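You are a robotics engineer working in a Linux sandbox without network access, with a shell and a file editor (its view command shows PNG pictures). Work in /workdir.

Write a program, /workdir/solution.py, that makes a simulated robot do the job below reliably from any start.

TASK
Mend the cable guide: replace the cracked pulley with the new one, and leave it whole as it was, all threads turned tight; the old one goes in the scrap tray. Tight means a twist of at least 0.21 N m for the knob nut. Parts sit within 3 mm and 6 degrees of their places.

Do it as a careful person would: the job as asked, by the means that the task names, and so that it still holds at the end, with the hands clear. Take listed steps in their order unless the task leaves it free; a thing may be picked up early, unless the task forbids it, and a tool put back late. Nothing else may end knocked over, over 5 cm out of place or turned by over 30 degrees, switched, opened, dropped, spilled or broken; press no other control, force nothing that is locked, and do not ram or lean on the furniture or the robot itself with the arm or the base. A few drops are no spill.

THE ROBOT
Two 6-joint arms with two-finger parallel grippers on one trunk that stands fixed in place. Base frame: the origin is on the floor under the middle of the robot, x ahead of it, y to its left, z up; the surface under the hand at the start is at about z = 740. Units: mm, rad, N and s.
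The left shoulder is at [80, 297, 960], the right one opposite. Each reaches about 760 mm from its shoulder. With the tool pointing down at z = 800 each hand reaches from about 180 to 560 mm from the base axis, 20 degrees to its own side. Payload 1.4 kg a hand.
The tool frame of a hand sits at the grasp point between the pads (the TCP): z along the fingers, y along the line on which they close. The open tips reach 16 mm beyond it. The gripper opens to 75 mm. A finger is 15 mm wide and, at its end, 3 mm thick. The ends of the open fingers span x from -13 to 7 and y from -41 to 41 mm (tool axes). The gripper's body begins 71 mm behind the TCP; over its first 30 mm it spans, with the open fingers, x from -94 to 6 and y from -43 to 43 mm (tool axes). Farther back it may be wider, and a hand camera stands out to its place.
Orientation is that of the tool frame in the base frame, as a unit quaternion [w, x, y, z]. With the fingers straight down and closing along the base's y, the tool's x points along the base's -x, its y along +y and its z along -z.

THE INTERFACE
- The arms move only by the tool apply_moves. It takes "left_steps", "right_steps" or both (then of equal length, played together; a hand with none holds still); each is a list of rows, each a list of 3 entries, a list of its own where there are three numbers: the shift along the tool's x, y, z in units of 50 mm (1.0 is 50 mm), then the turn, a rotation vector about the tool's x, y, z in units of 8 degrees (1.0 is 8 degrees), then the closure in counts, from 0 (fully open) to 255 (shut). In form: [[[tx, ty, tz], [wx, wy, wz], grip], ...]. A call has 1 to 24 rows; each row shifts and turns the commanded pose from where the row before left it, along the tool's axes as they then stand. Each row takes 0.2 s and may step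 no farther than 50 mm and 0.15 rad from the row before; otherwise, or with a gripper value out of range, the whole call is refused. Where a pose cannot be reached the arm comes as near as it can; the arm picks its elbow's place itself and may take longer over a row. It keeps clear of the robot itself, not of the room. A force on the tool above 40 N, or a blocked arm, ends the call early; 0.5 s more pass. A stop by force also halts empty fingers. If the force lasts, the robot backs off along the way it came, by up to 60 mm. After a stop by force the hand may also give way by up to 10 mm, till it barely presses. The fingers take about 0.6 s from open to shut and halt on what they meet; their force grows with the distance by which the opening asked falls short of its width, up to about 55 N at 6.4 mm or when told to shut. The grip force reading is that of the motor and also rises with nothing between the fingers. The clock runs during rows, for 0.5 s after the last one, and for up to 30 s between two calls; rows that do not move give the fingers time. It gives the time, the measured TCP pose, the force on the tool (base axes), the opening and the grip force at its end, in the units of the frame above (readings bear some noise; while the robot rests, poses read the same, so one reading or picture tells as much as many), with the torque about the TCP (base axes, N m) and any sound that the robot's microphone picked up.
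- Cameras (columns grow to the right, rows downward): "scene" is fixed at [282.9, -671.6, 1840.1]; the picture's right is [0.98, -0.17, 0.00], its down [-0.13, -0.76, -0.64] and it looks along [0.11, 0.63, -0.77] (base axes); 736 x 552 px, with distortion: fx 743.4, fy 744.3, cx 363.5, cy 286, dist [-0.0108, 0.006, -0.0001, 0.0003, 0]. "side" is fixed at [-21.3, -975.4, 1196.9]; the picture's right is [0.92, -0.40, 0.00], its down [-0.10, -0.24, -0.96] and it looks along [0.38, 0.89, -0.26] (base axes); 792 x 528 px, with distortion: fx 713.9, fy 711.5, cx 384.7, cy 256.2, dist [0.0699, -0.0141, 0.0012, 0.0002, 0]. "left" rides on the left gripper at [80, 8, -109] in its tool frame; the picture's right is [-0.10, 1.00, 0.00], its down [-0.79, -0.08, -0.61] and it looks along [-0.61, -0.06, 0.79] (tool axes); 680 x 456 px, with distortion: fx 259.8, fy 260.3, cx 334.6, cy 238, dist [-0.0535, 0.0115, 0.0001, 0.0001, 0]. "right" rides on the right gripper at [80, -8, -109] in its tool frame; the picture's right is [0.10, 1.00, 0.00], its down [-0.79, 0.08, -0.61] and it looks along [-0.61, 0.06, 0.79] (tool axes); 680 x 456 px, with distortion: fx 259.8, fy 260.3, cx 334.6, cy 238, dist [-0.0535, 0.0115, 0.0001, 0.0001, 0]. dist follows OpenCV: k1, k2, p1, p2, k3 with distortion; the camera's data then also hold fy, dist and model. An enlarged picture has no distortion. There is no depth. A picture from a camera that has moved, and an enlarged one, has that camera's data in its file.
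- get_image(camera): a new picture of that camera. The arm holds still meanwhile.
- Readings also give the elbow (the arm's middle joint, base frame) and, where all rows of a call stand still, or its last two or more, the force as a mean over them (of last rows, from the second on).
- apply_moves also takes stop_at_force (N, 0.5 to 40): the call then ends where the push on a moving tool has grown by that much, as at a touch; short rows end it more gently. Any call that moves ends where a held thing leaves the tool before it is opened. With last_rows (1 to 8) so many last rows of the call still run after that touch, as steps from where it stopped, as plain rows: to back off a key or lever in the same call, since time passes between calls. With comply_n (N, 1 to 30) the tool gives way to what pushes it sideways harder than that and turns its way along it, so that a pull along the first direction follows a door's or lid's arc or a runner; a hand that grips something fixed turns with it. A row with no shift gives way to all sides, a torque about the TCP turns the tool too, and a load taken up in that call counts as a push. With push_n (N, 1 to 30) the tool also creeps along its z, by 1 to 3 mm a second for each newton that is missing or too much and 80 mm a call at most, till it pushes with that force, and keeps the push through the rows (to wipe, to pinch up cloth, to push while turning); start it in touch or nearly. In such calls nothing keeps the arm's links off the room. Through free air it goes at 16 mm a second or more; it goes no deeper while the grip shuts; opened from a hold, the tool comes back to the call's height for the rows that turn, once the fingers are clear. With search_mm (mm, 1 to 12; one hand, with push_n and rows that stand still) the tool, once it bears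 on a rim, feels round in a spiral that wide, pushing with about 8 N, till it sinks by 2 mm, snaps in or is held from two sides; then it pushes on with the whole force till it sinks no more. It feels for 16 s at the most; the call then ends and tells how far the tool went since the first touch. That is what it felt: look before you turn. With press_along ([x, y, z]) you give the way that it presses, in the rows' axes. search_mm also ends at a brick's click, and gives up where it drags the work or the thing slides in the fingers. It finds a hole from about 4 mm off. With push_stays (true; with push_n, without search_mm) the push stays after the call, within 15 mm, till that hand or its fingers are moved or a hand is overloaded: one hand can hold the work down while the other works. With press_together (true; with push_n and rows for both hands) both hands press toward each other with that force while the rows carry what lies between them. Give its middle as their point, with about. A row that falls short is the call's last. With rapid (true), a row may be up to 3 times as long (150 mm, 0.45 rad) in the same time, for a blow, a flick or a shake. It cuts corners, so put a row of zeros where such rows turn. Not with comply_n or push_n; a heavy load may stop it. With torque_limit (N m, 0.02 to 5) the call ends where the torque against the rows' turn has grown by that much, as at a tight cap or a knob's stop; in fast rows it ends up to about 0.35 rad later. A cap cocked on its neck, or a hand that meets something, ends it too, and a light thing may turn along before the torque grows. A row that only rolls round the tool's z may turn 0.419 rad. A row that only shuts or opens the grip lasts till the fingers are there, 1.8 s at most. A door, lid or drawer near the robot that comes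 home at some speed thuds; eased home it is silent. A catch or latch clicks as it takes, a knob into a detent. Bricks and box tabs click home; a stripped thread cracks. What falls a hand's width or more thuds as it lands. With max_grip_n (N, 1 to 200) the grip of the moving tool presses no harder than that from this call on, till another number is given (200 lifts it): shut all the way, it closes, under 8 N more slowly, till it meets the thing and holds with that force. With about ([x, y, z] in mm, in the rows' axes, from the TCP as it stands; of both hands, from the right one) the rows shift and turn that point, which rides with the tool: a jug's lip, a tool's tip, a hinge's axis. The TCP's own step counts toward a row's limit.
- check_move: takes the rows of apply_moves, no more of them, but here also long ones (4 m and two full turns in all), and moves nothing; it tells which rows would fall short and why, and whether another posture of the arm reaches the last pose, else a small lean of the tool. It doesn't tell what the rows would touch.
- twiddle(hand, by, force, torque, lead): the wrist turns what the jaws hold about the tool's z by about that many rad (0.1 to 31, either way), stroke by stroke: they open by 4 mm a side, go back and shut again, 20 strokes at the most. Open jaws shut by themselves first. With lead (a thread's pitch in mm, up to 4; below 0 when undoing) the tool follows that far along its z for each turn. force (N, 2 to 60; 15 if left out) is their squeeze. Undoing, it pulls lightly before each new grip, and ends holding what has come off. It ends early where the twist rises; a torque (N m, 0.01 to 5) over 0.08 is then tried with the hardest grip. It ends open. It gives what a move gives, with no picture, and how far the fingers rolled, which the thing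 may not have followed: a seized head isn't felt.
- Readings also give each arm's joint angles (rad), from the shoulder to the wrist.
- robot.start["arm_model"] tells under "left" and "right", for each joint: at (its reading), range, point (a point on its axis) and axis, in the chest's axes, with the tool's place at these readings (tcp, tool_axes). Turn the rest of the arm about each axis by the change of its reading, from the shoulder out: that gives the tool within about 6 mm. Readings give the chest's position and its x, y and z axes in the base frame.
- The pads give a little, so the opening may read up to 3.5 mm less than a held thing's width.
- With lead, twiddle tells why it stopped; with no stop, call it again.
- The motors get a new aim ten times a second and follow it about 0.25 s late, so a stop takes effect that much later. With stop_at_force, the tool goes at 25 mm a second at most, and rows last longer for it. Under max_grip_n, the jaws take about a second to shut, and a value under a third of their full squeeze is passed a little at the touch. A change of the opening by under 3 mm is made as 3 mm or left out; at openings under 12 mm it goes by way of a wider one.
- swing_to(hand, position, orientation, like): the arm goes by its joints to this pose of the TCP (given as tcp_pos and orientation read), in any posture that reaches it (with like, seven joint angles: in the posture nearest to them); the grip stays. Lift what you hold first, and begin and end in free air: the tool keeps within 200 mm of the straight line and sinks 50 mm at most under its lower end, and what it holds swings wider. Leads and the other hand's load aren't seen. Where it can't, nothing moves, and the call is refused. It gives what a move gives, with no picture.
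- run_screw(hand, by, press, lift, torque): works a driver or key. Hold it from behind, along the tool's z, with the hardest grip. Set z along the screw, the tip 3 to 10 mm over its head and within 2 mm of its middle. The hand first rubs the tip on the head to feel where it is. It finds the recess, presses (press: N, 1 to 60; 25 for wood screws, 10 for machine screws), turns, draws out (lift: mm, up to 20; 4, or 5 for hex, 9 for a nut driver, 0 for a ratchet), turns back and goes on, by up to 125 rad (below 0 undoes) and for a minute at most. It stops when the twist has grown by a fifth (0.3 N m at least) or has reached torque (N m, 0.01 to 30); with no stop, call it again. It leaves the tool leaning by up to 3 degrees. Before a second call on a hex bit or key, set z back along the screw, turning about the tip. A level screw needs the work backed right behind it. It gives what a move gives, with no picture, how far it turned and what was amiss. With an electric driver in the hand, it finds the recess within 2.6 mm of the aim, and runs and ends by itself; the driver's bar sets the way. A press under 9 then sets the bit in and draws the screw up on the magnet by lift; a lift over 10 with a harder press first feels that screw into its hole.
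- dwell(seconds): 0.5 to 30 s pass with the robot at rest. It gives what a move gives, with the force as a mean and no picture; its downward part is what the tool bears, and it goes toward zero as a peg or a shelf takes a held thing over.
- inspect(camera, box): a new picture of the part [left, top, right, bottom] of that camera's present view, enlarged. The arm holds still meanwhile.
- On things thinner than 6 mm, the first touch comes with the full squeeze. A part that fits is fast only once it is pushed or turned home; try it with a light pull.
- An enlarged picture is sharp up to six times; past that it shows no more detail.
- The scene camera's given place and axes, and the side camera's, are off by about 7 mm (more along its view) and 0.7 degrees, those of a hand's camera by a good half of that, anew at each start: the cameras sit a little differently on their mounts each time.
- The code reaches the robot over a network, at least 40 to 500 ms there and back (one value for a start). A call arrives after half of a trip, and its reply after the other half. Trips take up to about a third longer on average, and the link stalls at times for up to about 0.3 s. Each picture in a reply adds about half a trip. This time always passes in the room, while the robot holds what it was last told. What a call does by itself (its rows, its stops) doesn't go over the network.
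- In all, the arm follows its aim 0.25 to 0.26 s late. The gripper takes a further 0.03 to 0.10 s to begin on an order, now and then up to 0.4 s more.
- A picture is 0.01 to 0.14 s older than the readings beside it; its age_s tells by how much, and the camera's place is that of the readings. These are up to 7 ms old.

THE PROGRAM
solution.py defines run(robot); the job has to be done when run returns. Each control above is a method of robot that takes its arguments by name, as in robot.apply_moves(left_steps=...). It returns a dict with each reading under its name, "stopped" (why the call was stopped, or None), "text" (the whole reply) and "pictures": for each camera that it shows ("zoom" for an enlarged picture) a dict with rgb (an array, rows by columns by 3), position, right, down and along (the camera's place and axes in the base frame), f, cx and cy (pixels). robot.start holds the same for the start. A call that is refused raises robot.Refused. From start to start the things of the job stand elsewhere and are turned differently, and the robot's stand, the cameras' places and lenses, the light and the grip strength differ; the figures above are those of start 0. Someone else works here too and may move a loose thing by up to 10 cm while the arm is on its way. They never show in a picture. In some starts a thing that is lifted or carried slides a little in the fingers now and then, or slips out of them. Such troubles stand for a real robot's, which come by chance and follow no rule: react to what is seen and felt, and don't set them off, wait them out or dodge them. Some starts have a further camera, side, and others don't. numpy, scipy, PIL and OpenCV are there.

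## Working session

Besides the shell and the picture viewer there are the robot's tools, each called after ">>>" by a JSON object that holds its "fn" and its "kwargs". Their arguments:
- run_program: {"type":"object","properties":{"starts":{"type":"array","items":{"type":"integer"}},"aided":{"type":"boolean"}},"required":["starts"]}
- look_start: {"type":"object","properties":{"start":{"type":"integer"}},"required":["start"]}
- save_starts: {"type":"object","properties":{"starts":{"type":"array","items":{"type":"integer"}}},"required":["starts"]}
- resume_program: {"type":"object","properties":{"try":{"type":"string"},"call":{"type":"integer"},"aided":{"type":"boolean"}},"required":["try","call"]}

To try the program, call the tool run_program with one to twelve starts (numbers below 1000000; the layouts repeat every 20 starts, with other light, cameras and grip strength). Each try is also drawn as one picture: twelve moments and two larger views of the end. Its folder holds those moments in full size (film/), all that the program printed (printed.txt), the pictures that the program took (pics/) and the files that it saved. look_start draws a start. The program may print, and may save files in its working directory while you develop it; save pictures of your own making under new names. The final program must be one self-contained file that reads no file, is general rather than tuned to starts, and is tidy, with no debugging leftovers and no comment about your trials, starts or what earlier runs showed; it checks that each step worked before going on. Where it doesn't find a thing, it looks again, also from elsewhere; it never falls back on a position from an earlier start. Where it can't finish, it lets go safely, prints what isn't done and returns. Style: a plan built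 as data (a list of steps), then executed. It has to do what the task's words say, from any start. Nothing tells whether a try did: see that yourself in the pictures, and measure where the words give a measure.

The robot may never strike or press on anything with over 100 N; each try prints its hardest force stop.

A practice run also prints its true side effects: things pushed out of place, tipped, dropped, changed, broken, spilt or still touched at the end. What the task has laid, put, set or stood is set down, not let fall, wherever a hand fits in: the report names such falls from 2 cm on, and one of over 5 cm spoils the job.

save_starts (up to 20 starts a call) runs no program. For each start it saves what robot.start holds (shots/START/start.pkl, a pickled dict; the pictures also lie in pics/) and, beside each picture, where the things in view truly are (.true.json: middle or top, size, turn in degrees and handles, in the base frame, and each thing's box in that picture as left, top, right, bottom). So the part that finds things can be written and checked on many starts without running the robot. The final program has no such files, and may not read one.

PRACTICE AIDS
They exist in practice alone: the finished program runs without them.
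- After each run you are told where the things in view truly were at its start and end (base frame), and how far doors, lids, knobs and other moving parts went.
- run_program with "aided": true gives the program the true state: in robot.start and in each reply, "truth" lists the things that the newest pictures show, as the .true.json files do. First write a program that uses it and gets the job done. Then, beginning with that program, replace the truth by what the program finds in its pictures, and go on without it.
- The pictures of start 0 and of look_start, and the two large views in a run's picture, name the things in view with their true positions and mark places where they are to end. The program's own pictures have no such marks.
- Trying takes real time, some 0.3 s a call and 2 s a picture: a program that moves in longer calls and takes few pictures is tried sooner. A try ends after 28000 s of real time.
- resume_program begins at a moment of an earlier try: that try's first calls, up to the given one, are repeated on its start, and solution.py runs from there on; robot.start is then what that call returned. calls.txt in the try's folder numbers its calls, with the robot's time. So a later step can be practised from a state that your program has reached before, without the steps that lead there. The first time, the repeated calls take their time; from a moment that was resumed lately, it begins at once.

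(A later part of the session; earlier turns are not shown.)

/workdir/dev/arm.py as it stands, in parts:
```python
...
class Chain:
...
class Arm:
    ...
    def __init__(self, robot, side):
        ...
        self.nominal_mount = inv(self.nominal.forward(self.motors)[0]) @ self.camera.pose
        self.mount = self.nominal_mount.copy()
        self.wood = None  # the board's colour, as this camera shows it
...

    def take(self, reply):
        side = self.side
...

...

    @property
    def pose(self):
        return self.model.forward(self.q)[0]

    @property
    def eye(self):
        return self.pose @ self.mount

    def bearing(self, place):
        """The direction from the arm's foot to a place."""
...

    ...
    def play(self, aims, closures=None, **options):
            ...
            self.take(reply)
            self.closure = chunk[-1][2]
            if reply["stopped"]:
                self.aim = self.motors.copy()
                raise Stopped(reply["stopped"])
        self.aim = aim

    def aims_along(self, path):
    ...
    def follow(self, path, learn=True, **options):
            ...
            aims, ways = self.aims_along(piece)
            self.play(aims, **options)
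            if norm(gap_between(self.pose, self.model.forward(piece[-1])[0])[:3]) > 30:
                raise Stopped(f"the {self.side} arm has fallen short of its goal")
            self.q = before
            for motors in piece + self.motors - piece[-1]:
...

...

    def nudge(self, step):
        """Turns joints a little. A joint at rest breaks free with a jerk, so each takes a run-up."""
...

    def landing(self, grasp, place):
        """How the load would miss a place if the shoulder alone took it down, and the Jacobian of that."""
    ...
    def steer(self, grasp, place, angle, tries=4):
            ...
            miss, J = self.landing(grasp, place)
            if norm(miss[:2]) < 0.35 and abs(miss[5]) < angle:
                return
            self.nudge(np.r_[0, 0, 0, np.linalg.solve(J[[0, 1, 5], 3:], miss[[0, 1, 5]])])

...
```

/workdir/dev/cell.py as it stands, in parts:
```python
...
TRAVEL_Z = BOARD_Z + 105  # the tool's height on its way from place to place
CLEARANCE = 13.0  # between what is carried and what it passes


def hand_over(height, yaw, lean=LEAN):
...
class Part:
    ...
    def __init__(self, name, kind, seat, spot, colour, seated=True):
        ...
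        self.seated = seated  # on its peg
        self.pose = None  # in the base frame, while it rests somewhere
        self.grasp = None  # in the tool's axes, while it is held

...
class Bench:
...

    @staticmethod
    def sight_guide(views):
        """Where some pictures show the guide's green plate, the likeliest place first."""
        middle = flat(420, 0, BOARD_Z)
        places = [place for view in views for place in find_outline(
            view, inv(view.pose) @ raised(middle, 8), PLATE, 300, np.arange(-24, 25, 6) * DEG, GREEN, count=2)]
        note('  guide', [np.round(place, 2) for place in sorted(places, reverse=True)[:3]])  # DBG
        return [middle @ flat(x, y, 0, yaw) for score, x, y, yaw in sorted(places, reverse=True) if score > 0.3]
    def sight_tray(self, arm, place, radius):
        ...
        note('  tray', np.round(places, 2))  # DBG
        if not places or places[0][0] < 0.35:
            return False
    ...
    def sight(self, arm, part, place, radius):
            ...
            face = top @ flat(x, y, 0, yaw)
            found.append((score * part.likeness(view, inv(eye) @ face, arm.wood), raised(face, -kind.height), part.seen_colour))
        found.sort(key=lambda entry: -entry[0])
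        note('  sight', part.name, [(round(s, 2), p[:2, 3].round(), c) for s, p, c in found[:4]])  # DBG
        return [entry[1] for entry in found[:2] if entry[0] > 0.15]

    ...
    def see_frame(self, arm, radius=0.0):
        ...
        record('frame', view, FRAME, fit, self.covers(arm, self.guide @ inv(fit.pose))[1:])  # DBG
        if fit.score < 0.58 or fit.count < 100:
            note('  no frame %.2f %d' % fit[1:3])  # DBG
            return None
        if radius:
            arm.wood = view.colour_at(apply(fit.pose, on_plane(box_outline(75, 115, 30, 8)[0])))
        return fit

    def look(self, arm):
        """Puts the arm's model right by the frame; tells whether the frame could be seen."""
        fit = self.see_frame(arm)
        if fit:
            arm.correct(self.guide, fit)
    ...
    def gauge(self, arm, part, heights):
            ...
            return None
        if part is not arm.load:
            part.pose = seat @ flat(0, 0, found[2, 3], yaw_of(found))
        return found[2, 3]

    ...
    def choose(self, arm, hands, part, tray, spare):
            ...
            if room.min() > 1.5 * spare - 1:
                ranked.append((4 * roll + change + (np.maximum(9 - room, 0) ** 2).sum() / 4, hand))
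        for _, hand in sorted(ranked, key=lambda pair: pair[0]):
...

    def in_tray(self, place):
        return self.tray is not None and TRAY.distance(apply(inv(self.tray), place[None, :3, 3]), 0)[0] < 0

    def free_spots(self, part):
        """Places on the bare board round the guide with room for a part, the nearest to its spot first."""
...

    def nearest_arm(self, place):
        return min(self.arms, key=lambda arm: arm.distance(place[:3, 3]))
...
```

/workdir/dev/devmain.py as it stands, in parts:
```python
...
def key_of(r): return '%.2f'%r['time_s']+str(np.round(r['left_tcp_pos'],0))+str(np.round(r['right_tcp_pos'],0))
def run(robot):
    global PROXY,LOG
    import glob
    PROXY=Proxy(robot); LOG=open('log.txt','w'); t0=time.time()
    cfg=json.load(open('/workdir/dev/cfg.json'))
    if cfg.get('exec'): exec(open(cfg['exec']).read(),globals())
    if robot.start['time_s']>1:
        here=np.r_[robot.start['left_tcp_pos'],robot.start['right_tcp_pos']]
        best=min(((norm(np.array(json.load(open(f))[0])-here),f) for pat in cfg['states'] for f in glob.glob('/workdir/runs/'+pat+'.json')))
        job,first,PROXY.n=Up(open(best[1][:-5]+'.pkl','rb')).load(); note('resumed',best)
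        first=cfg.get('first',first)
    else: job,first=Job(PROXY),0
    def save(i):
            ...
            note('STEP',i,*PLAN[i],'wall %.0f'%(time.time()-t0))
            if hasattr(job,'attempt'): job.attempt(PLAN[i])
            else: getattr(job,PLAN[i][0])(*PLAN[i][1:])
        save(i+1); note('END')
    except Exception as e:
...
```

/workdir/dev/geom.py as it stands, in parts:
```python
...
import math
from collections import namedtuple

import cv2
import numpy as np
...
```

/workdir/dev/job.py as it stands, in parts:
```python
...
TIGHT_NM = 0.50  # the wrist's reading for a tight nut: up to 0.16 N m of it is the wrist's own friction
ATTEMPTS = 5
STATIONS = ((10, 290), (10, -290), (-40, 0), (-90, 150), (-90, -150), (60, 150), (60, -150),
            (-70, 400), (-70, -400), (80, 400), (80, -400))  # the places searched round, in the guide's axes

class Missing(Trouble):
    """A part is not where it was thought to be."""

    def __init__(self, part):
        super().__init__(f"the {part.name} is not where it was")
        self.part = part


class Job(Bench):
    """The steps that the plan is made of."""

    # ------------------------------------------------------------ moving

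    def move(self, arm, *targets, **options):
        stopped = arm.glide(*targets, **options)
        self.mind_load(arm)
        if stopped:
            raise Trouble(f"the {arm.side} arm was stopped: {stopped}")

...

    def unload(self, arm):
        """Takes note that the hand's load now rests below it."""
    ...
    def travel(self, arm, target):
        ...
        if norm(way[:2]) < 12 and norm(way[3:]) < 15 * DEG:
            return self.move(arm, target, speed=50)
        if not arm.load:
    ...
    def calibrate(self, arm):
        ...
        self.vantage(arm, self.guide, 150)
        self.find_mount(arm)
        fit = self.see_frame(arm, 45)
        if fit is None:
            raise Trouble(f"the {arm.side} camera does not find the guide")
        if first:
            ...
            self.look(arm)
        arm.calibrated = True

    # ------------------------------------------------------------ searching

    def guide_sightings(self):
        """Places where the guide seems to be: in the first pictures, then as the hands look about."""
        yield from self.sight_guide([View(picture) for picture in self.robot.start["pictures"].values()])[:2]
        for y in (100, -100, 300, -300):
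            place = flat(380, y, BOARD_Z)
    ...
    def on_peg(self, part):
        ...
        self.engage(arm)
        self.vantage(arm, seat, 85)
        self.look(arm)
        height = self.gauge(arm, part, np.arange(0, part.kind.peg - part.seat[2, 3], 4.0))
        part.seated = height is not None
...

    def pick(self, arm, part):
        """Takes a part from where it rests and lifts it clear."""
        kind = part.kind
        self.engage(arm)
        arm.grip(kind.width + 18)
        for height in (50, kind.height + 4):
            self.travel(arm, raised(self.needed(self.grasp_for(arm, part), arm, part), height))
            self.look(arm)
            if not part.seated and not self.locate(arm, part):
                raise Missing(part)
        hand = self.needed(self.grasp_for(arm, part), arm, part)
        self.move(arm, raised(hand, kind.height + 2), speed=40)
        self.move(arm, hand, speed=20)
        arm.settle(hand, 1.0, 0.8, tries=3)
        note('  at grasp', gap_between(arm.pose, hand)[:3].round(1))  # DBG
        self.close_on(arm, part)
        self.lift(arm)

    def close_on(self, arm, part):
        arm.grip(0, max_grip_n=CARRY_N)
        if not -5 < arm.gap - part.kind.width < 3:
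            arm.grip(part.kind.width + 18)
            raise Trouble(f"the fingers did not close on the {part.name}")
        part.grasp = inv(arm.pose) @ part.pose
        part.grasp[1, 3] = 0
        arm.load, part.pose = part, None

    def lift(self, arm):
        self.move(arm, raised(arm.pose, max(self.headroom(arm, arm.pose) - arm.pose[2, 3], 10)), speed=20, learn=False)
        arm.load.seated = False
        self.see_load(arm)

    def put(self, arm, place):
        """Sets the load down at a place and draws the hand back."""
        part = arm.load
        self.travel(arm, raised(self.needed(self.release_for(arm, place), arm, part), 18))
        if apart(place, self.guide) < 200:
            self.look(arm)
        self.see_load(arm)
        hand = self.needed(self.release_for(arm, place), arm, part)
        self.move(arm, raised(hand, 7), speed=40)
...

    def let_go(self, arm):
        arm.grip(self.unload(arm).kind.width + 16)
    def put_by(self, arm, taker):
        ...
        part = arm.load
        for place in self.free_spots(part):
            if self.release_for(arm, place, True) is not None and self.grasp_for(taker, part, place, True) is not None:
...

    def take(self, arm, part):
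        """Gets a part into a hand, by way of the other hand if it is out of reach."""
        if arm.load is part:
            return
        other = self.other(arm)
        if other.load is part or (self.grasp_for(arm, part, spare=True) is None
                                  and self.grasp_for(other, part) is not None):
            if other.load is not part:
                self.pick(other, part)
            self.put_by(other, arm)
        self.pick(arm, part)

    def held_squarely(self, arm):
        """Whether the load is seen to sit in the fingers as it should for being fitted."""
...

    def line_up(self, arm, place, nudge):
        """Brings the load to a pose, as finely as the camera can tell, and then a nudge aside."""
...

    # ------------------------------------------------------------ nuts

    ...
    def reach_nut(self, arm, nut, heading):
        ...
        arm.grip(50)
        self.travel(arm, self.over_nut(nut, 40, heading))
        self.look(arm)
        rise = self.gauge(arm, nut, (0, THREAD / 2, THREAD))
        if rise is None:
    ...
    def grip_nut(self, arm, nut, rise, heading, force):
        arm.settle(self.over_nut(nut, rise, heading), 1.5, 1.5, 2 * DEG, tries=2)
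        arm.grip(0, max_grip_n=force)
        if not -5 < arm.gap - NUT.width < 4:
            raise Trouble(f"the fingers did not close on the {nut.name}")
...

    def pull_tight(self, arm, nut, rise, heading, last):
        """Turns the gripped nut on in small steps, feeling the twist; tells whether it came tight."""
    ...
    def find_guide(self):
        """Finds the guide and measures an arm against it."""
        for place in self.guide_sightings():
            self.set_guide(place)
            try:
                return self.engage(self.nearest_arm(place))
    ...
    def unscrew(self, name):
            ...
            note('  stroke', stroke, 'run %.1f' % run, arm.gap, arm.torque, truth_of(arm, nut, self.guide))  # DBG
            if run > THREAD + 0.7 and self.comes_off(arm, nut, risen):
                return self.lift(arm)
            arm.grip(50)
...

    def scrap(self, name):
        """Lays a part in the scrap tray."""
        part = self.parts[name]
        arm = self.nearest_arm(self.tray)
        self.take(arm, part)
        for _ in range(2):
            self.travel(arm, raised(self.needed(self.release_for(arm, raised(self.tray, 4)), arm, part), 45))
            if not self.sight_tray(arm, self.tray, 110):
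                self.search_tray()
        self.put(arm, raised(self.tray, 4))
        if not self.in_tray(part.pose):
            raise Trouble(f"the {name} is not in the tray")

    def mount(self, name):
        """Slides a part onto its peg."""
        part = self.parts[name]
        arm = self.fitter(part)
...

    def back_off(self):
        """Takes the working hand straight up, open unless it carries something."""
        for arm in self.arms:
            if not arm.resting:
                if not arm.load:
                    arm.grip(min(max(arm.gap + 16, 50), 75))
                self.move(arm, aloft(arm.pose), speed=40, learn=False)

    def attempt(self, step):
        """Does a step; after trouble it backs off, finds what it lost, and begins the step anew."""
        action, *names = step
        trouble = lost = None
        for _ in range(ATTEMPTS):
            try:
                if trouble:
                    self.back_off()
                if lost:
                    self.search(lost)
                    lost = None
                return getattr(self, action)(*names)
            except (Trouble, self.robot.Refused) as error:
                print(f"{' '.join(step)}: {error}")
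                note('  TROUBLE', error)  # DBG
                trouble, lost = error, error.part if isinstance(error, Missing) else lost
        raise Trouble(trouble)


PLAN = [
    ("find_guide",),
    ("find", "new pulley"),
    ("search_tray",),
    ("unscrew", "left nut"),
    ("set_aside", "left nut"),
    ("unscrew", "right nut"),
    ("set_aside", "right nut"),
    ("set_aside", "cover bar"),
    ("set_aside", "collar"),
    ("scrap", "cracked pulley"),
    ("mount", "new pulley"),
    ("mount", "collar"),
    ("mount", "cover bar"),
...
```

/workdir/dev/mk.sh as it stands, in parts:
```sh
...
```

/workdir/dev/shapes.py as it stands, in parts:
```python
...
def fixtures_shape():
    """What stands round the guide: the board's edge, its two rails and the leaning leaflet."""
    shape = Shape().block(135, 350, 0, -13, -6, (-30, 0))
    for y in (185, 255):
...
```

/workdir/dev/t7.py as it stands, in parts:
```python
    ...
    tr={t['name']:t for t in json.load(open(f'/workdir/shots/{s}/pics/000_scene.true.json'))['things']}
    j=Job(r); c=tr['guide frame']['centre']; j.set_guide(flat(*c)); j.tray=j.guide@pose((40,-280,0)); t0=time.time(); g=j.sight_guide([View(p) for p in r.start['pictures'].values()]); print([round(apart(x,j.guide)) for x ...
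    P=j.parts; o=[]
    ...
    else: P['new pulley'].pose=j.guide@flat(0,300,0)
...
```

```bash
cd /workdir/dev && echo '{}' > cfg.json && python3 - <<'E'
import re
def sub(f,a,b,n=1):
    t=open(f).read(); assert t.count(a)>=1,(f,a); 
    if n==1: assert t.count(a)==1,(f,a,t.count(a))
    open(f,'w').write(t.replace(a,b))
def cut(f,start,end,new=''):
    t=open(f).read(); i=t.index(start); j=t.index(end,i); open(f,'w').write(t[:i]+new+t[j:])
# ---- arm
cut('arm.py','    def nudge(self','    def landing(self')
sub('arm.py','''< 0.35 and abs(miss[5]) < angle:
                return
            self.nudge(np.r_[0, 0, 0, np.linalg.solve(J[[0, 1, 5], 3:], miss[[0, 1, 5]])])''','''< 0.45 and abs(miss[5]) < angle:
                return
            self.follow([self.q + np.r_[0, 0, 0, np.linalg.solve(J[[0, 1, 5], 3:], miss[[0, 1, 5]])]])''')
sub('arm.py','''            self.closure = chunk[-1][2]
            if reply["stopped"]:
                self.aim = self.motors.copy()
                raise Stopped(reply["stopped"])
        self.aim = aim
''','''            self.closure = chunk[-1][2]
            if reply["stopped"]:
                self.aim = self.motors.copy()
                raise Stopped(reply["stopped"])
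        self.aim = aim
''')
sub('arm.py','''            self.play(aims, **options)
            if norm(''','''            self.play(aims, **options)
            if self.emptied:
                raise Stopped(f"the {self.load.name} has slipped out of the fingers")
            if norm(''')
sub('arm.py','''    def bearing(self, place):''','''    @property
    def emptied(self):
        """Whether the fingers have lost their load."""
        return self.load is not None and self.gap < self.load.kind.width - 6

    def bearing(self, place):''')
# ---- shapes
sub('shapes.py','''    """What stands round the guide: the board's edge, its two rails and the leaning leaflet."""
    shape = Shape().block(135, 350, 0, -13, -6, (-30, 0))''','''    """What stands round the guide: the table, the board, its two rails and the leaning leaflet."""
    shape = Shape().block(900, 900, 0, -60, -19).block(135, 350, 0, -13, -6, (-30, 0))''')
# ---- cell
sub('cell.py','''            found.append((score * part.likeness(view, inv(eye) @ face, arm.wood), raised(face, -kind.height), part.seen_colour))
        found.sort(key=lambda entry: -entry[0])
        note('  sight', part.name, [(round(s, 2), p[:2, 3].round(), c) for s, p, c in found[:4]])  # DBG
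        return [entry[1] for entry in found[:2] if entry[0] > 0.15]''','''            found.append((score * part.likeness(view, inv(eye) @ face, arm.wood), raised(face, -kind.height)))
        found.sort(key=lambda entry: -entry[0])
        note('  sight', part.name, [(round(s, 2), p[:2, 3].round()) for s, p in found[:4]])  # DBG
        return [place for score, place in found[:2] if score > 0.15]''')
sub('cell.py','places[0][0] < 0.35','places[0][0] < 0.45')
sub('cell.py','''        if fit.score < 0.58 or fit.count < 100:
            note('  no frame %.2f %d' % fit[1:3])  # DBG
            return None
        if radius:
            arm.wood = view.colour_at(apply(fit.pose, on_plane(box_outline(75, 115, 30, 8)[0])))
        return fit

    def look(self, arm):
        """Puts the arm's model right by the frame; tells whether the frame could be seen."""
        fit = self.see_frame(arm)
''','''        if fit.score < 0.55 or fit.count < 100:
            note('  no frame %.2f %d' % fit[1:3])  # DBG
            return None
        if arm.wood is None:
            arm.wood = view.colour_at(apply(fit.pose, on_plane(box_outline(75, 115, 30, 8)[0])))
        return fit

    def look(self, arm):
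        """Puts the arm's model right by the frame; tells whether the frame could be seen."""
        fit = self.see_frame(arm) or self.see_frame(arm, 25)
''')
sub('cell.py','''                ranked.append((4 * roll + change + (np.maximum(9 - room, 0) ** 2).sum() / 4, hand))''','''                cramp = (np.maximum(9 - room, 0) ** 2).sum() / 4
                ranked.append((4 * roll + change + cramp + 60 * abs(hand[2, 1]), hand))''')
sub('cell.py','''    def in_tray(self, place):''','''    @staticmethod
    def squared(arm, place):
        """The place, turned about its upright as the load now is (the bar: end for end or not at all)."""
        yaw = yaw_of(inv(place) @ arm.pose @ arm.load.grasp)
        return place @ flat(0, 0, 0, math.pi * round(yaw / math.pi) if arm.load.kind is BAR else yaw)

    def in_tray(self, place):''')
E
grep -n "tray" /workdir/runs/014_*/log.txt | grep -v "(tray)\|STEP" | cut -c1-150
```

```text
/workdir/runs/014_start0/log.txt:15:  16    0   tray [[   0.34  -10.36 -138.08   -1.57]]
/workdir/runs/014_start0/log.txt:21:  27    0   tray [[ 0.9  24.16 10.36  0.  ]]
/workdir/runs/014_start0/log.txt:122: 273    0   tray [[ 0.57 -6.9   0.    0.  ]]
/workdir/runs/014_start0/log.txt:123: 275    0   tray [[ 0.56  0.   -1.73  0.  ]]
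/workdir/runs/014_start1/log.txt:20:  25    0   tray [[   0.25  -12.08 -134.63   -1.57]]
/workdir/runs/014_start1/log.txt:22:  29    0   tray [[ 0.94 24.16  8.63  0.  ]]
/workdir/runs/014_start1/log.txt:114: 247    0   tray [[0.62 1.73 1.73 0.  ]]
/workdir/runs/014_start1/log.txt:115: 249    0   tray [[0.63 0.   0.   0.  ]]
/workdir/runs/014_start12/log.txt:15:  16    0   tray [[   0.32   17.26 -139.81   -1.57]]
/workdir/runs/014_start12/log.txt:21:  27    0   tray [[ 0.9  24.16  8.63  0.  ]]
/workdir/runs/014_start12/log.txt:115: 252    0   tray [[0.62 3.45 1.73 0.  ]]
/workdir/runs/014_start12/log.txt:116: 254    0   tray [[ 0.63  0.   -1.73  0.  ]]
/workdir/runs/014_start14/log.txt:20:  26    0   tray [[  0.23 127.72  -6.9   -1.57]]
/workdir/runs/014_start14/log.txt:22:  30    0   tray [[ 0.95 24.16  8.63  0.  ]]
/workdir/runs/014_start14/log.txt:113: 252    0   tray [[0.64 0.   0.   0.  ]]
/workdir/runs/014_start14/log.txt:114: 254    0   tray [[ 0.63  0.   -1.73  0.  ]]
/workdir/runs/014_start4/log.txt:15:  16    0   tray [[   0.31   13.81 -136.35   -1.57]]
/workdir/runs/014_start4/log.txt:21:  27    0   tray [[ 0.97 25.89  8.63  0.  ]]
/workdir/runs/014_start4/log.txt:117: 256    0   tray [[ 0.66 -1.73  1.73  0.  ]]
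/workdir/runs/014_start4/log.txt:118: 258    0   tray [[ 0.65  0.   -1.73  0.  ]]
/workdir/runs/014_start9/log.txt:15:  16    0   tray [[   0.29  -10.36 -136.35   -1.57]]
/workdir/runs/014_start9/log.txt:21:  27    0   tray [[ 0.95 24.16  8.63  0.  ]]
/workdir/runs/014_start9/log.txt:115: 249    0   tray [[0.66 0.   0.   0.  ]]
/workdir/runs/014_start9/log.txt:116: 251    0   tray [[ 0.65  0.   -1.73  0.  ]]
```

```bash
cd /workdir/dev && cat > ed.py <<'E'
def sub(f,a,b):
    t=open(f).read(); assert t.count(a)==1,(f,a,t.count(a))
    open(f,'w').write(t.replace(a,b))
def cut(f,start,end,new=''):
    t=open(f).read(); i=t.index(start); j=t.index(end,i) if end else len(t); open(f,'w').write(t[:i]+new+t[j:])
E
python3 - <<'E'
from ed import *
sub('arm.py','self.mount = self.nominal_mount.copy()','self.mount = self.nominal_mount')
sub('cell.py','''        if part is not arm.load:
            part.pose = seat @ flat(0, 0, found[2, 3], yaw_of(found))
''','''        part.pose = seat @ flat(0, 0, found[2, 3], yaw_of(found))
''')
cut('cell.py','    def free_spots(','    def nearest_arm(','''    def free_spots(self, part, arms):
        """Places on the bare board with room for a part: those near its spot and in easy reach first."""
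        outline = on_plane(part.kind.outline[0])

        def cost(cell):
            farthest = max(arm.distance(apply(self.guide, (*cell, 0))) for arm in arms)
            return norm(cell - part.spot) + 3 * max(farthest - EASY_REACH, 0)

        for cell in sorted(((x, y) for x in range(-130, 71, 10) for y in range(-165, 166, 15)), key=cost):
            place = self.guide @ flat(*cell, 0)
            if all(shape.distance(apply(inv(at) @ place, outline), BOARD_Z + 1 - at[2, 3]).min() > 22
                   for shape, at in self.obstacles(part)):
                yield place

''')
sub('cell.py','''CLEARANCE = 13.0  # between what is carried and what it passes
''','''CLEARANCE = 13.0  # between what is carried and what it passes
EASY_REACH = 470.0  # from an arm's foot: farther out it is nearly stretched, and moves coarsely
''')

J='job.py'
cut(J,'class Missing(','    def unload(','''class Missing(Trouble):
    """A part is not where it was thought to be."""

    def __init__(self, part):
        super().__init__(f"the {part.name} is not where it was")
        part.lost = True


class Astray(Trouble):
    """A camera does not find the guide where it should."""


class Job(Bench):
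    """The steps that the plan is made of."""

    # ------------------------------------------------------------ moving

''')
sub('cell.py','''        self.pose = None  # in the base frame, while it rests somewhere
''','''        self.lost = False
        self.pose = None  # in the base frame, while it rests somewhere
''')
t=open(J).read().replace('self.move(arm, ','arm.glide('); open(J,'w').write(t)
sub(J,'''        self.find_mount(arm)
        fit = self.see_frame(arm, 45)
        if fit is None:
            raise Trouble(f"the {arm.side} camera does not find the guide")''','''        if arm.mount is arm.nominal_mount:
            self.find_mount(arm)
        fit = self.see_frame(arm, 45)
        if fit is None:
            raise Astray(f"the {arm.side} camera does not find the guide")''')
sub(J,'''        arm.calibrated = True

''','''        arm.calibrated = True

    def look_for_sure(self, arm):
        if not self.look(arm):
            raise Astray(f"the {arm.side} camera does not find the guide")

''')
sub(J,'''        """Places where the guide seems to be: in the first pictures, then as the hands look about."""
        yield from self.sight_guide([View(picture) for picture in self.robot.start["pictures"].values()])[:2]
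''','''        """Places where the guide seems to be: by what was last seen, then as the hands look about."""
        if self.guide is None:
            yield from self.sight_guide([View(picture) for picture in self.robot.start["pictures"].values()])[:2]
        else:
            yield self.guide
''')
sub(J,'''        self.vantage(arm, seat, 85)
        self.look(arm)
''','''        self.vantage(arm, seat, 85)
        self.look_for_sure(arm)
''')
cut(J,'    def pick(self','    def let_go(','''    def pick(self, arm, part):
        """Takes a part from where it rests and lifts it clear."""
        kind = part.kind
        self.engage(arm)
        arm.grip(kind.width + 18)
        for height in (50, kind.height + 4):
            self.travel(arm, raised(self.needed(self.grasp_for(arm, part), arm, part), height))
            if part.seated:
                self.look_for_sure(arm)
            else:
                self.look(arm)
                if not self.locate(arm, part):
                    raise Missing(part)
        hand = self.needed(self.grasp_for(arm, part), arm, part)
        arm.glide(raised(hand, kind.height + 2), speed=40)
        arm.glide(hand, speed=20)
        arm.settle(hand, 1.0, 0.8, DEG)
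        miss = gap_between(arm.pose, hand)
        note('  at grasp', miss[:3].round(1))  # DBG
        if norm(miss[:2]) > 7 or abs(miss[2]) > kind.height / 2:
            raise Trouble(f"the fingers do not get round the {part.name}")
        self.clamp(arm, part, CARRY_N)
        self.lift(arm, part)

    @staticmethod
    def clamp(arm, part, force):
        """Shuts the fingers on a part."""
        for _ in range(2):
            arm.grip(0, max_grip_n=force)
            if -5 < arm.gap - part.kind.width < 4:
                return
            note('  clamp', arm.gap)  # DBG
        raise Trouble(f"the fingers do not close on the {part.name}")

    def lift(self, arm, part):
        """Lifts the part that is between the fingers clear of everything."""
        part.grasp = inv(arm.pose) @ part.pose
        part.grasp[1, 3] = 0
        arm.load, part.pose = part, None
        arm.glide(raised(arm.pose, max(self.headroom(arm, arm.pose) - arm.pose[2, 3], 10)), speed=20, learn=False)
        part.seated = False
        self.see_load(arm)

    def put(self, arm, place):
        """Sets the load down at a place and draws the hand back."""
        part = arm.load
        self.travel(arm, raised(self.needed(self.release_for(arm, place), arm, part), 18))
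        if apart(place, self.guide) < 200:
            self.look(arm)
        self.see_load(arm)
        hand = self.squared(arm, place) @ inv(part.grasp)
        arm.glide(raised(hand, 7), speed=40)
        arm.glide(raised(hand, -2), speed=15, learn=False)
        note('  set down', gap_between(arm.pose, hand)[:3].round(1))  # DBG
        self.let_go(arm)
        arm.glide(raised(arm.pose, 45), speed=60)
        part.pose[2, 3] = place[2, 3]
        if not self.locate(arm, part):
            raise Missing(part)

''')
sub(J,'self.free_spots(part)','self.free_spots(part, (arm, taker))')
cut(J,'    def take(self','    def held_squarely(','''    def take(self, arm, part):
        """Gets a part into a hand, by way of the other hand if that has the easier reach."""
        other = self.other(arm)
        if part.pose is not None and self.grasp_for(other, part) is not None:
            far = arm.distance(part.pose[:3, 3]) > max(EASY_REACH + 40, other.distance(part.pose[:3, 3]))
            if far or self.grasp_for(arm, part, spare=True) is None:
                self.pick(other, part)
        if other.load is part:
            self.put_by(other, arm)
        if arm.load is not part:
            self.pick(arm, part)

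''')
cut(J,'    def line_up(self','    # ------------------------------------------------------------ nuts','''    def line_up(self, arm, top):
        """Hangs the load just over a pose, so that a dip will land it there."""
        part = arm.load
        angle = (0.4 if part.kind is BAR else 3.0) * DEG
        hanging = False
        for _ in range(6):
            if hanging:
                arm.steer(part.grasp, top, angle)
            else:
                arm.glide(raised(top, 4) @ inv(part.grasp), speed=15)
            self.look(arm)
            miss = arm.landing(part.grasp, top)[0]
            height = (arm.pose @ part.grasp - top)[2, 3]
            note('  align', miss[:2].round(1), 'h %.1f' % height, (miss[3:] / DEG).round(1))  # DBG
            hanging = 0.8 < height < 9 and norm(miss[3:5]) < 1.8 * DEG
            if hanging and norm(miss[:2]) < 0.6 and abs(miss[5]) < angle:
                return

    def goes_on(self, arm, top):
        """Dips the load; tells whether all of it has come down past the top of its peg."""
        part = arm.load
        for depth in (5, 7):
            arm.dip((arm.pose @ part.grasp - top)[2, 3] + depth, learn=False)
            self.see_load(arm)
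            note('  dipped', gap_between(arm.pose @ part.grasp, top)[:3].round(1), arm.force)  # DBG
            if apply(arm.pose @ part.grasp, on_plane(part.kind.outline[0]))[:, 2].max() < top[2, 3] - 1.8:
                return True
        return False

    def slide_on(self, arm, bottom):
        """Lowers the load over its peg until it is a height above its seat."""
        part = arm.load
        seat, entry = self.guide @ part.seat, part.kind.peg - part.seat[2, 3]
        hand = self.needed(self.release_for(arm, raised(seat, bottom)), arm, part)
        self.travel(arm, raised(hand, entry - bottom + 12))
        self.look_for_sure(arm)
        for ahead, aside in PROBES:
            if not self.see_load(arm):
                raise Trouble(f"the {part.name} is not seen in the fingers")
            nudge = rot(UP * heading_of(arm.pose)) @ (ahead, aside, 0)
            top = self.squared(arm, shifted(seat, nudge + UP * entry))
            self.line_up(arm, top)
            if self.goes_on(arm, top):
                arm.glide(raised(self.squared(arm, seat), bottom - 1.5) @ inv(part.grasp), speed=12, learn=False)
                note('  down', gap_between(arm.pose @ part.grasp, raised(seat, bottom))[:3].round(1), arm.force)  # DBG
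                return
            arm.glide(raised(arm.pose, top[2, 3] + 6 - (arm.pose @ part.grasp)[2, 3]), speed=12, learn=False)
        raise Trouble(f"the {part.name} does not go onto its peg")

''')
sub(J,'''ATTEMPTS = 5
''','''ATTEMPTS = 6
PROBES = ((0, 0), (0, 0), (1, 0), (-1, 0), (0, 1), (0, -1), (2, 0), (-2, 0))  # where a peg is felt for (mm)
''')
sub(J,'''        self.travel(arm, self.over_nut(nut, 40, heading))
        self.look(arm)
''','''        self.travel(arm, self.over_nut(nut, 40, heading))
        self.look_for_sure(arm)
''')
cut(J,'        arm.grip(0, max_grip_n=force)\n        if not -5 < arm.gap - NUT.width','    def pull_tight(','''        self.clamp(arm, nut, force)

    def comes_off(self, arm, nut):
        """Pulls lightly on the gripped nut; tells whether it slides up its stud."""
        self.clamp(arm, nut, CARRY_N)
        start = arm.pose
        arm.glide(raised(start, 7), speed=10, learn=False)
        note('  pull', gap_between(arm.pose, raised(start, 7))[:3].round(1), arm.force, truth_of(arm, nut, self.guide))  # DBG
        pulled = arm.pose[2, 3] - start[2, 3]
        if self.look(arm) and (self.gauge(arm, nut, (THREAD, THREAD + 3, THREAD + 6)) or 0) > THREAD + 1.5:
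            return True
        arm.glide(raised(arm.pose, -pulled), speed=10, learn=False)
        return False

''')
sub(J,'''self.comes_off(arm, nut, risen):
                return self.lift(arm)''','''self.comes_off(arm, nut):
                return self.lift(arm, nut)''')
sub(J,'''        """Finds the guide and measures an arm against it."""
''','''        """Finds the guide and measures an arm against it."""
        for arm in self.arms:
            arm.calibrated = False
''')
cut(J,'    def back_off(self','PLAN = [','''    def back_off(self):
        """Takes the working hand straight up, open unless it still carries something."""
        for arm in self.arms:
            if arm.load:
                arm.grip(0, max_grip_n=CARRY_N)
            if arm.emptied:
                self.unload(arm).lost = True
            if not arm.resting:
                if not arm.load:
                    arm.grip(min(max(arm.gap + 16, 50), 75))
                arm.glide(aloft(arm.pose), speed=40, learn=False)

    def recover(self, trouble):
        """Backs off and finds again whatever has been lost."""
        self.back_off()
        if isinstance(trouble, Astray):
            self.find_guide()
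        for part in self.parts.values():
            if part.lost:
                self.search(part)
                part.lost = False

    def attempt(self, step):
        """Does a step, beginning it anew after trouble; tells whether it is done."""
        action, *names = step
        trouble = None
        for _ in range(ATTEMPTS):
            try:
                if trouble:
                    self.recover(trouble)
                getattr(self, action)(*names)
                return True
            except (Trouble, self.robot.Refused) as error:
                print(f"{' '.join(step)}: {error}")
                note('  TROUBLE', error)  # DBG
                trouble = error
        return False

    def empty_hands(self):
        """Sets down whatever is held: on a free spot, or else on what lies under it."""
        self.back_off()
        for arm in self.arms:
            if arm.load:
                try:
                    self.put_by(arm, arm)
                except Trouble:
                    self.lower_load(arm)

    def lower_load(self, arm):
        if arm.load:
            with suppress(Stopped):
                arm.glide(raised(arm.pose, BOARD_Z - (arm.pose @ arm.load.grasp)[2, 3]), speed=20, stop_at_force=15)
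            self.let_go(arm)
        self.back_off()


''')
t=open(J).read()+'''

def run(robot):
    job = Job(robot)
    for index, step in enumerate(PLAN):
        if not job.attempt(step):
            job.attempt(("empty_hands",))
            job.attempt(("withdraw",))
            print("Not done:", "; ".join(" ".join(step) for step in PLAN[index:]))
            return
    print("The guide is mended and the cracked pulley is in the scrap tray.")
'''
open(J,'w').write(t)
sub('geom.py','from collections import namedtuple\n','from collections import namedtuple\nfrom contextlib import suppress\n')
sub('devmain.py',"""            if hasattr(job,'attempt'): job.attempt(PLAN[i])
            else: getattr(job,PLAN[i][0])(*PLAN[i][1:])
""","""            if not job.attempt(PLAN[i]):
                note('GIVE UP'); print('FAILED',PLAN[i]); job.attempt(('empty_hands',)); job.attempt(('withdraw',)); break
""")
E
grep -n "mind_load\|close_on\|self.move\|\.part\b" job.py; sh mk.sh; sed -n 1,70p job.py
```

```text
from cell import *  # DEV

# ---------------------------------------------------------------- the job

PITCH = 1.25  # the studs' thread, mm a turn
THREAD = 7.5  # how far a nut runs on it
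CARRY_N, TURN_N, SPIN_N, HARDEST_N = 40, 25, 12, 200  # grips
TIGHT_NM = 0.50  # the wrist's reading for a tight nut: up to 0.16 N m of it is the wrist's own friction
ATTEMPTS = 6
PROBES = ((0, 0), (0, 0), (1, 0), (-1, 0), (0, 1), (0, -1), (2, 0), (-2, 0))  # where a peg is felt for (mm)
STATIONS = ((10, 290), (10, -290), (-40, 0), (-90, 150), (-90, -150), (60, 150), (60, -150),
            (-70, 400), (-70, -400), (80, 400), (80, -400))  # the places searched round, in the guide's axes


class Missing(Trouble):
    """A part is not where it was thought to be."""

    def __init__(self, part):
        super().__init__(f"the {part.name} is not where it was")
        part.lost = True


class Astray(Trouble):
    """A camera does not find the guide where it should."""


class Job(Bench):
    """The steps that the plan is made of."""

    # ------------------------------------------------------------ moving

    def unload(self, arm):
        """Takes note that the hand's load now rests below it."""
        part, arm.load = arm.load, None
        place = arm.pose @ part.grasp
        part.pose, part.grasp = flat(*place[:2, 3], BOARD_Z, yaw_of(place)), None
        return part

    def travel(self, arm, target):
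        """Goes to a pose: over the top of everything, but no higher than need be with a load."""
        way = gap_between(arm.pose, target)
        if norm(way[:2]) < 12 and norm(way[3:]) < 15 * DEG:
            return arm.glide(target, speed=50)
        if not arm.load:
            start, end = aloft(arm.pose), aloft(target)
            return arm.glide(start, *arm.sweep(start, end), target, speed=130)
        path = [arm.pose, *arm.sweep(arm.pose, target, 15, 0.11)]
        heights = np.array([self.headroom(arm, hand) for hand in path])
        heights[[0, -1]] = np.maximum(heights[[0, -1]], (arm.pose[2, 3], target[2, 3]))
        stages = np.abs(np.subtract.outer(*[np.arange(len(path))] * 2))
        heights = (heights - 14 * np.maximum(stages - 0.5, 0)).max(1)
        note('  carry', (heights - BOARD_Z).round())  # DBG
        arm.glide(*(raised(hand, z - hand[2, 3]) for hand, z in zip(path, heights)), target, speed=105)

    def rest(self, arm):
        if not arm.resting:
            self.travel(arm, pose((250, 340 if arm.side == "left" else -340, 1000), downward(0, LEAN)))
            arm.resting = True

    def engage(self, arm):
        """Clears the way for an arm and makes sure that it knows where it is."""
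        self.rest(self.other(arm))
        arm.resting = False
        if not arm.calibrated:
            self.calibrate(arm)

    def vantage(self, arm, place, height, aside=0.0, lean=LEAN):
        """Takes the hand to where its camera looks down on a place."""
        bearing = arm.bearing(place[:3, 3])
        for back in (20, -15, 45, 70, -50, *range(95, 300, 25)):
```

```bash
cd /workdir/dev && python3 - <<'E'
from ed import *
J='job.py'
sub(J,'''        super().__init__(f"the {part.name} is not where it was")
        part.lost = True
''','''        super().__init__(f"the {part.name} is not where it was")
        self.part = part
''')
sub(J,'''        """Backs off and finds again whatever has been lost."""
        self.back_off()
''','''        """Backs off and finds again whatever has been lost."""
        if isinstance(trouble, Missing):
            trouble.part.lost = True
        self.back_off()
''')
sub(J,'''        arm.load, part.pose = part, None
        arm.glide(raised(arm.pose, max(self.headroom(arm, arm.pose) - arm.pose[2, 3], 10)), speed=20, learn=False)
        part.seated = False
''','''        arm.load, part.pose, part.seated = part, None, False
        arm.glide(raised(arm.pose, max(self.headroom(arm, arm.pose) - arm.pose[2, 3], 10)), speed=20, learn=False)
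''')
cut(J,'    def scrap(self','    def mount(self','''    def scrap(self, name):
        """Lays a part in the scrap tray."""
        part = self.parts[name]
        if self.is_scrapped(part):
            return
        arm = self.nearest_arm(self.tray)
        self.take(arm, part)
        for _ in range(2):
            self.travel(arm, raised(self.needed(self.release_for(arm, raised(self.tray, 4)), arm, part), 41))
            if not self.sight_tray(arm, self.tray, 110):
                self.search_tray()
        self.put(arm, raised(self.tray, 4))
        if not self.is_scrapped(part):
            raise Trouble(f"the {name} is not in the tray")

''')
sub('cell.py','''    def free_spots(''','''    def is_scrapped(self, part):
        return part.pose is not None and self.in_tray(part.pose) and tilt_of(part.pose) < 12 * DEG

    def free_spots(''')
t=open('t7.py').read()
t=t.replace("j.free_spots(p)","j.free_spots(p,(a,tk))").replace("'%s%d/%d'%(a.side[0],heading_of(h)/DEG,round(math.asin(np.hypot(h[0,2],h[1,2]))/DEG))","'%s%d/%d:%.2f'%(a.side[0],heading_of(h)/DEG,round(math.asin(np.hypot(h[0,2],h[1,2]))/DEG),a.model.inverse(h)[2])")
t=t.replace("g=j.sight_guide([View(p) for p in r.start['pictures'].values()]); print([round(apart(x,j.guide)) for x in g],end=' ')","")
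t=t.replace("if h is None: b=j.other(a)","if h is None or a.distance(p.pose[:3,3])>max(510,j.other(a).distance(p.pose[:3,3])): b=j.other(a)")
open('t7.py','w').write(t)
E
sh mk.sh; timeout 570 python3 t7.py
```

```text
Traceback (most recent call last):
  File "/workdir/dev/t7.py", line 30, in <module>
    p.grasp=inv(h)@p.pose; a.load=p; p.pose=None; o.append(d(a,j.release_for(a,raised(j.tray,4)))); a.load=None
            ~~~^^^
  File "/workdir/solution.py", line 42, in inv
    return pose(-T[:3, :3].T @ T[:3, 3], T[:3, :3].T)
                 ~^^^^^^^^
TypeError: 'NoneType' object is not subscriptable
```

```bash
cd /workdir/dev && cat > t14.py <<'E'
import sys,pickle,json,time; sys.path.insert(0,'/workdir')
from solution import *
class R: Refused=Exception
r=R(); r.start=pickle.load(open(f'/workdir/shots/0/start.pkl','rb'))
j=Job(r); a=j.arms[1]; print(a.nominal.points[0], a.nominal.limits)
for d in range(200,640,30):
    o=[]
    for z in (1,12,60,100):
      for yaw in (0,1.57):
        h=flat(*(a.nominal.points[0][:2]+(d,0)),BOARD_Z,yaw)@hand_over(z,0); q=a.model.inverse(h)
        o.append('%5.2f/%5.2f'%(q[2],a.room(h)) if q is not None else '     -     ')
    print(d,*o)
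j.set_guide(flat(482,115,753)); j.tray=j.guide@pose((40,-280,0)); print(a.distance(j.tray[:3,3]),j.arms[0].distance(j.guide[:3,3]),a.distance(j.guide[:3,3]))
E
python3 t14.py; python3 - <<'E'
import json
for s in range(20):
    tr={t['name']:t for t in json.load(open(f'/workdir/shots/{s}/pics/000_scene.true.json'))['things']}
    print(s,tr['guide frame']['centre'],tr.get('new pulley',{}).get('centre'))
E
```

```text
[  60.2 -299.7  919.1] [[-2.58  3.02]
 [-1.54  2.06]
 [ 0.03  3.05]
 [-1.54  1.54]
 [ 0.03  3.11]
 [-2.06  2.06]]
200  2.66/ 0.40  2.64/ 0.42  2.64/ 0.41  2.62/ 0.43  2.55/ 0.51  2.53/ 0.52  2.44/ 0.61  2.43/ 0.54
230  2.53/ 0.52  2.51/ 0.53  2.52/ 0.53  2.50/ 0.53  2.44/ 0.62  2.42/ 0.53  2.34/ 0.71  2.32/ 0.53
260  2.41/ 0.65  2.39/ 0.53  2.40/ 0.66  2.38/ 0.53  2.32/ 0.73  2.30/ 0.53  2.23/ 0.82  2.21/ 0.53
290  2.28/ 0.78  2.26/ 0.52  2.27/ 0.79  2.25/ 0.52  2.20/ 0.86  2.17/ 0.52  2.11/ 0.84  2.09/ 0.52
320  2.14/ 0.91  2.12/ 0.52  2.13/ 0.92  2.11/ 0.52  2.06/ 0.97  2.04/ 0.52  1.98/ 0.81  1.96/ 0.52
350  2.00/ 1.06  1.97/ 0.52  1.99/ 1.07  1.96/ 0.52  1.92/ 0.92  1.90/ 0.52  1.84/ 0.78  1.81/ 0.52
380  1.84/ 1.07  1.82/ 0.51  1.83/ 1.03  1.81/ 0.51  1.77/ 0.87  1.74/ 0.51  1.69/ 0.73  1.66/ 0.51
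410  1.67/ 0.99  1.65/ 0.51  1.66/ 0.96  1.64/ 0.51  1.60/ 0.81  1.57/ 0.51  1.51/ 0.67  1.48/ 0.47
440  1.49/ 0.91  1.46/ 0.51  1.48/ 0.87  1.45/ 0.51  1.41/ 0.73  1.37/ 0.51  1.32/ 0.59  1.28/ 0.39
470  1.28/ 0.78  1.24/ 0.51  1.26/ 0.76  1.23/ 0.51  1.19/ 0.63  1.14/ 0.42  1.08/ 0.49  1.04/ 0.28
500  1.01/ 0.51  0.96/ 0.46  1.00/ 0.50  0.94/ 0.43  0.90/ 0.40  0.83/ 0.28  0.75/ 0.25  0.67/ 0.11
530  0.59/ 0.09  0.46/-0.04  0.56/ 0.06  0.41/-0.09      -           -           -           -     
560      -           -           -           -           -           -           -           -     
590      -           -           -           -           -           -           -           -     
620      -           -           -           -           -           -           -           -     
481.044000066522 460.7074234261914 591.5161282670152
0 [482.0, 115.0, 785.0] [546.0, 449.0, 762.0]
1 [332.0, -85.0, 785.0] [294.0, 207.0, 762.0]
2 [382.0, 115.0, 785.0] [403.0, 382.0, 762.0]
3 [432.0, 15.0, 785.0] [387.0, 324.0, 762.0]
4 [382.0, 65.0, 785.0] [461.0, 334.0, 762.0]
5 [382.0, 15.0, 785.0] [479.0, 297.0, 762.0]
6 [432.0, -35.0, 785.0] [494.0, 302.0, 762.0]
7 [332.0, 65.0, 785.0] [287.0, 364.0, 762.0]
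8 [432.0, 15.0, 785.0] [469.0, 392.0, 749.0]
9 [332.0, 15.0, 785.0] [352.0, 393.0, 749.0]
10 [382.0, 65.0, 785.0] [422.0, 315.0, 762.0]
11 [432.0, -85.0, 785.0] [436.0, 256.0, 762.0]
12 [432.0, 115.0, 785.0] [449.0, 488.0, 756.0]
13 [382.0, -35.0, 785.0] [367.0, 281.0, 762.0]
14 [382.0, -85.0, 785.0] [435.0, 277.0, 758.0]
15 [482.0, -35.0, 785.0] [570.0, 256.0, 762.0]
16 [382.0, -85.0, 785.0] [447.0, 300.0, 749.0]
17 [332.0, 15.0, 785.0] [364.0, 351.0, 762.0]
18 [432.0, 65.0, 785.0] [498.0, 283.0, 762.0]
19 [432.0, 65.0, 785.0] [524.0, 329.0, 762.0]
```

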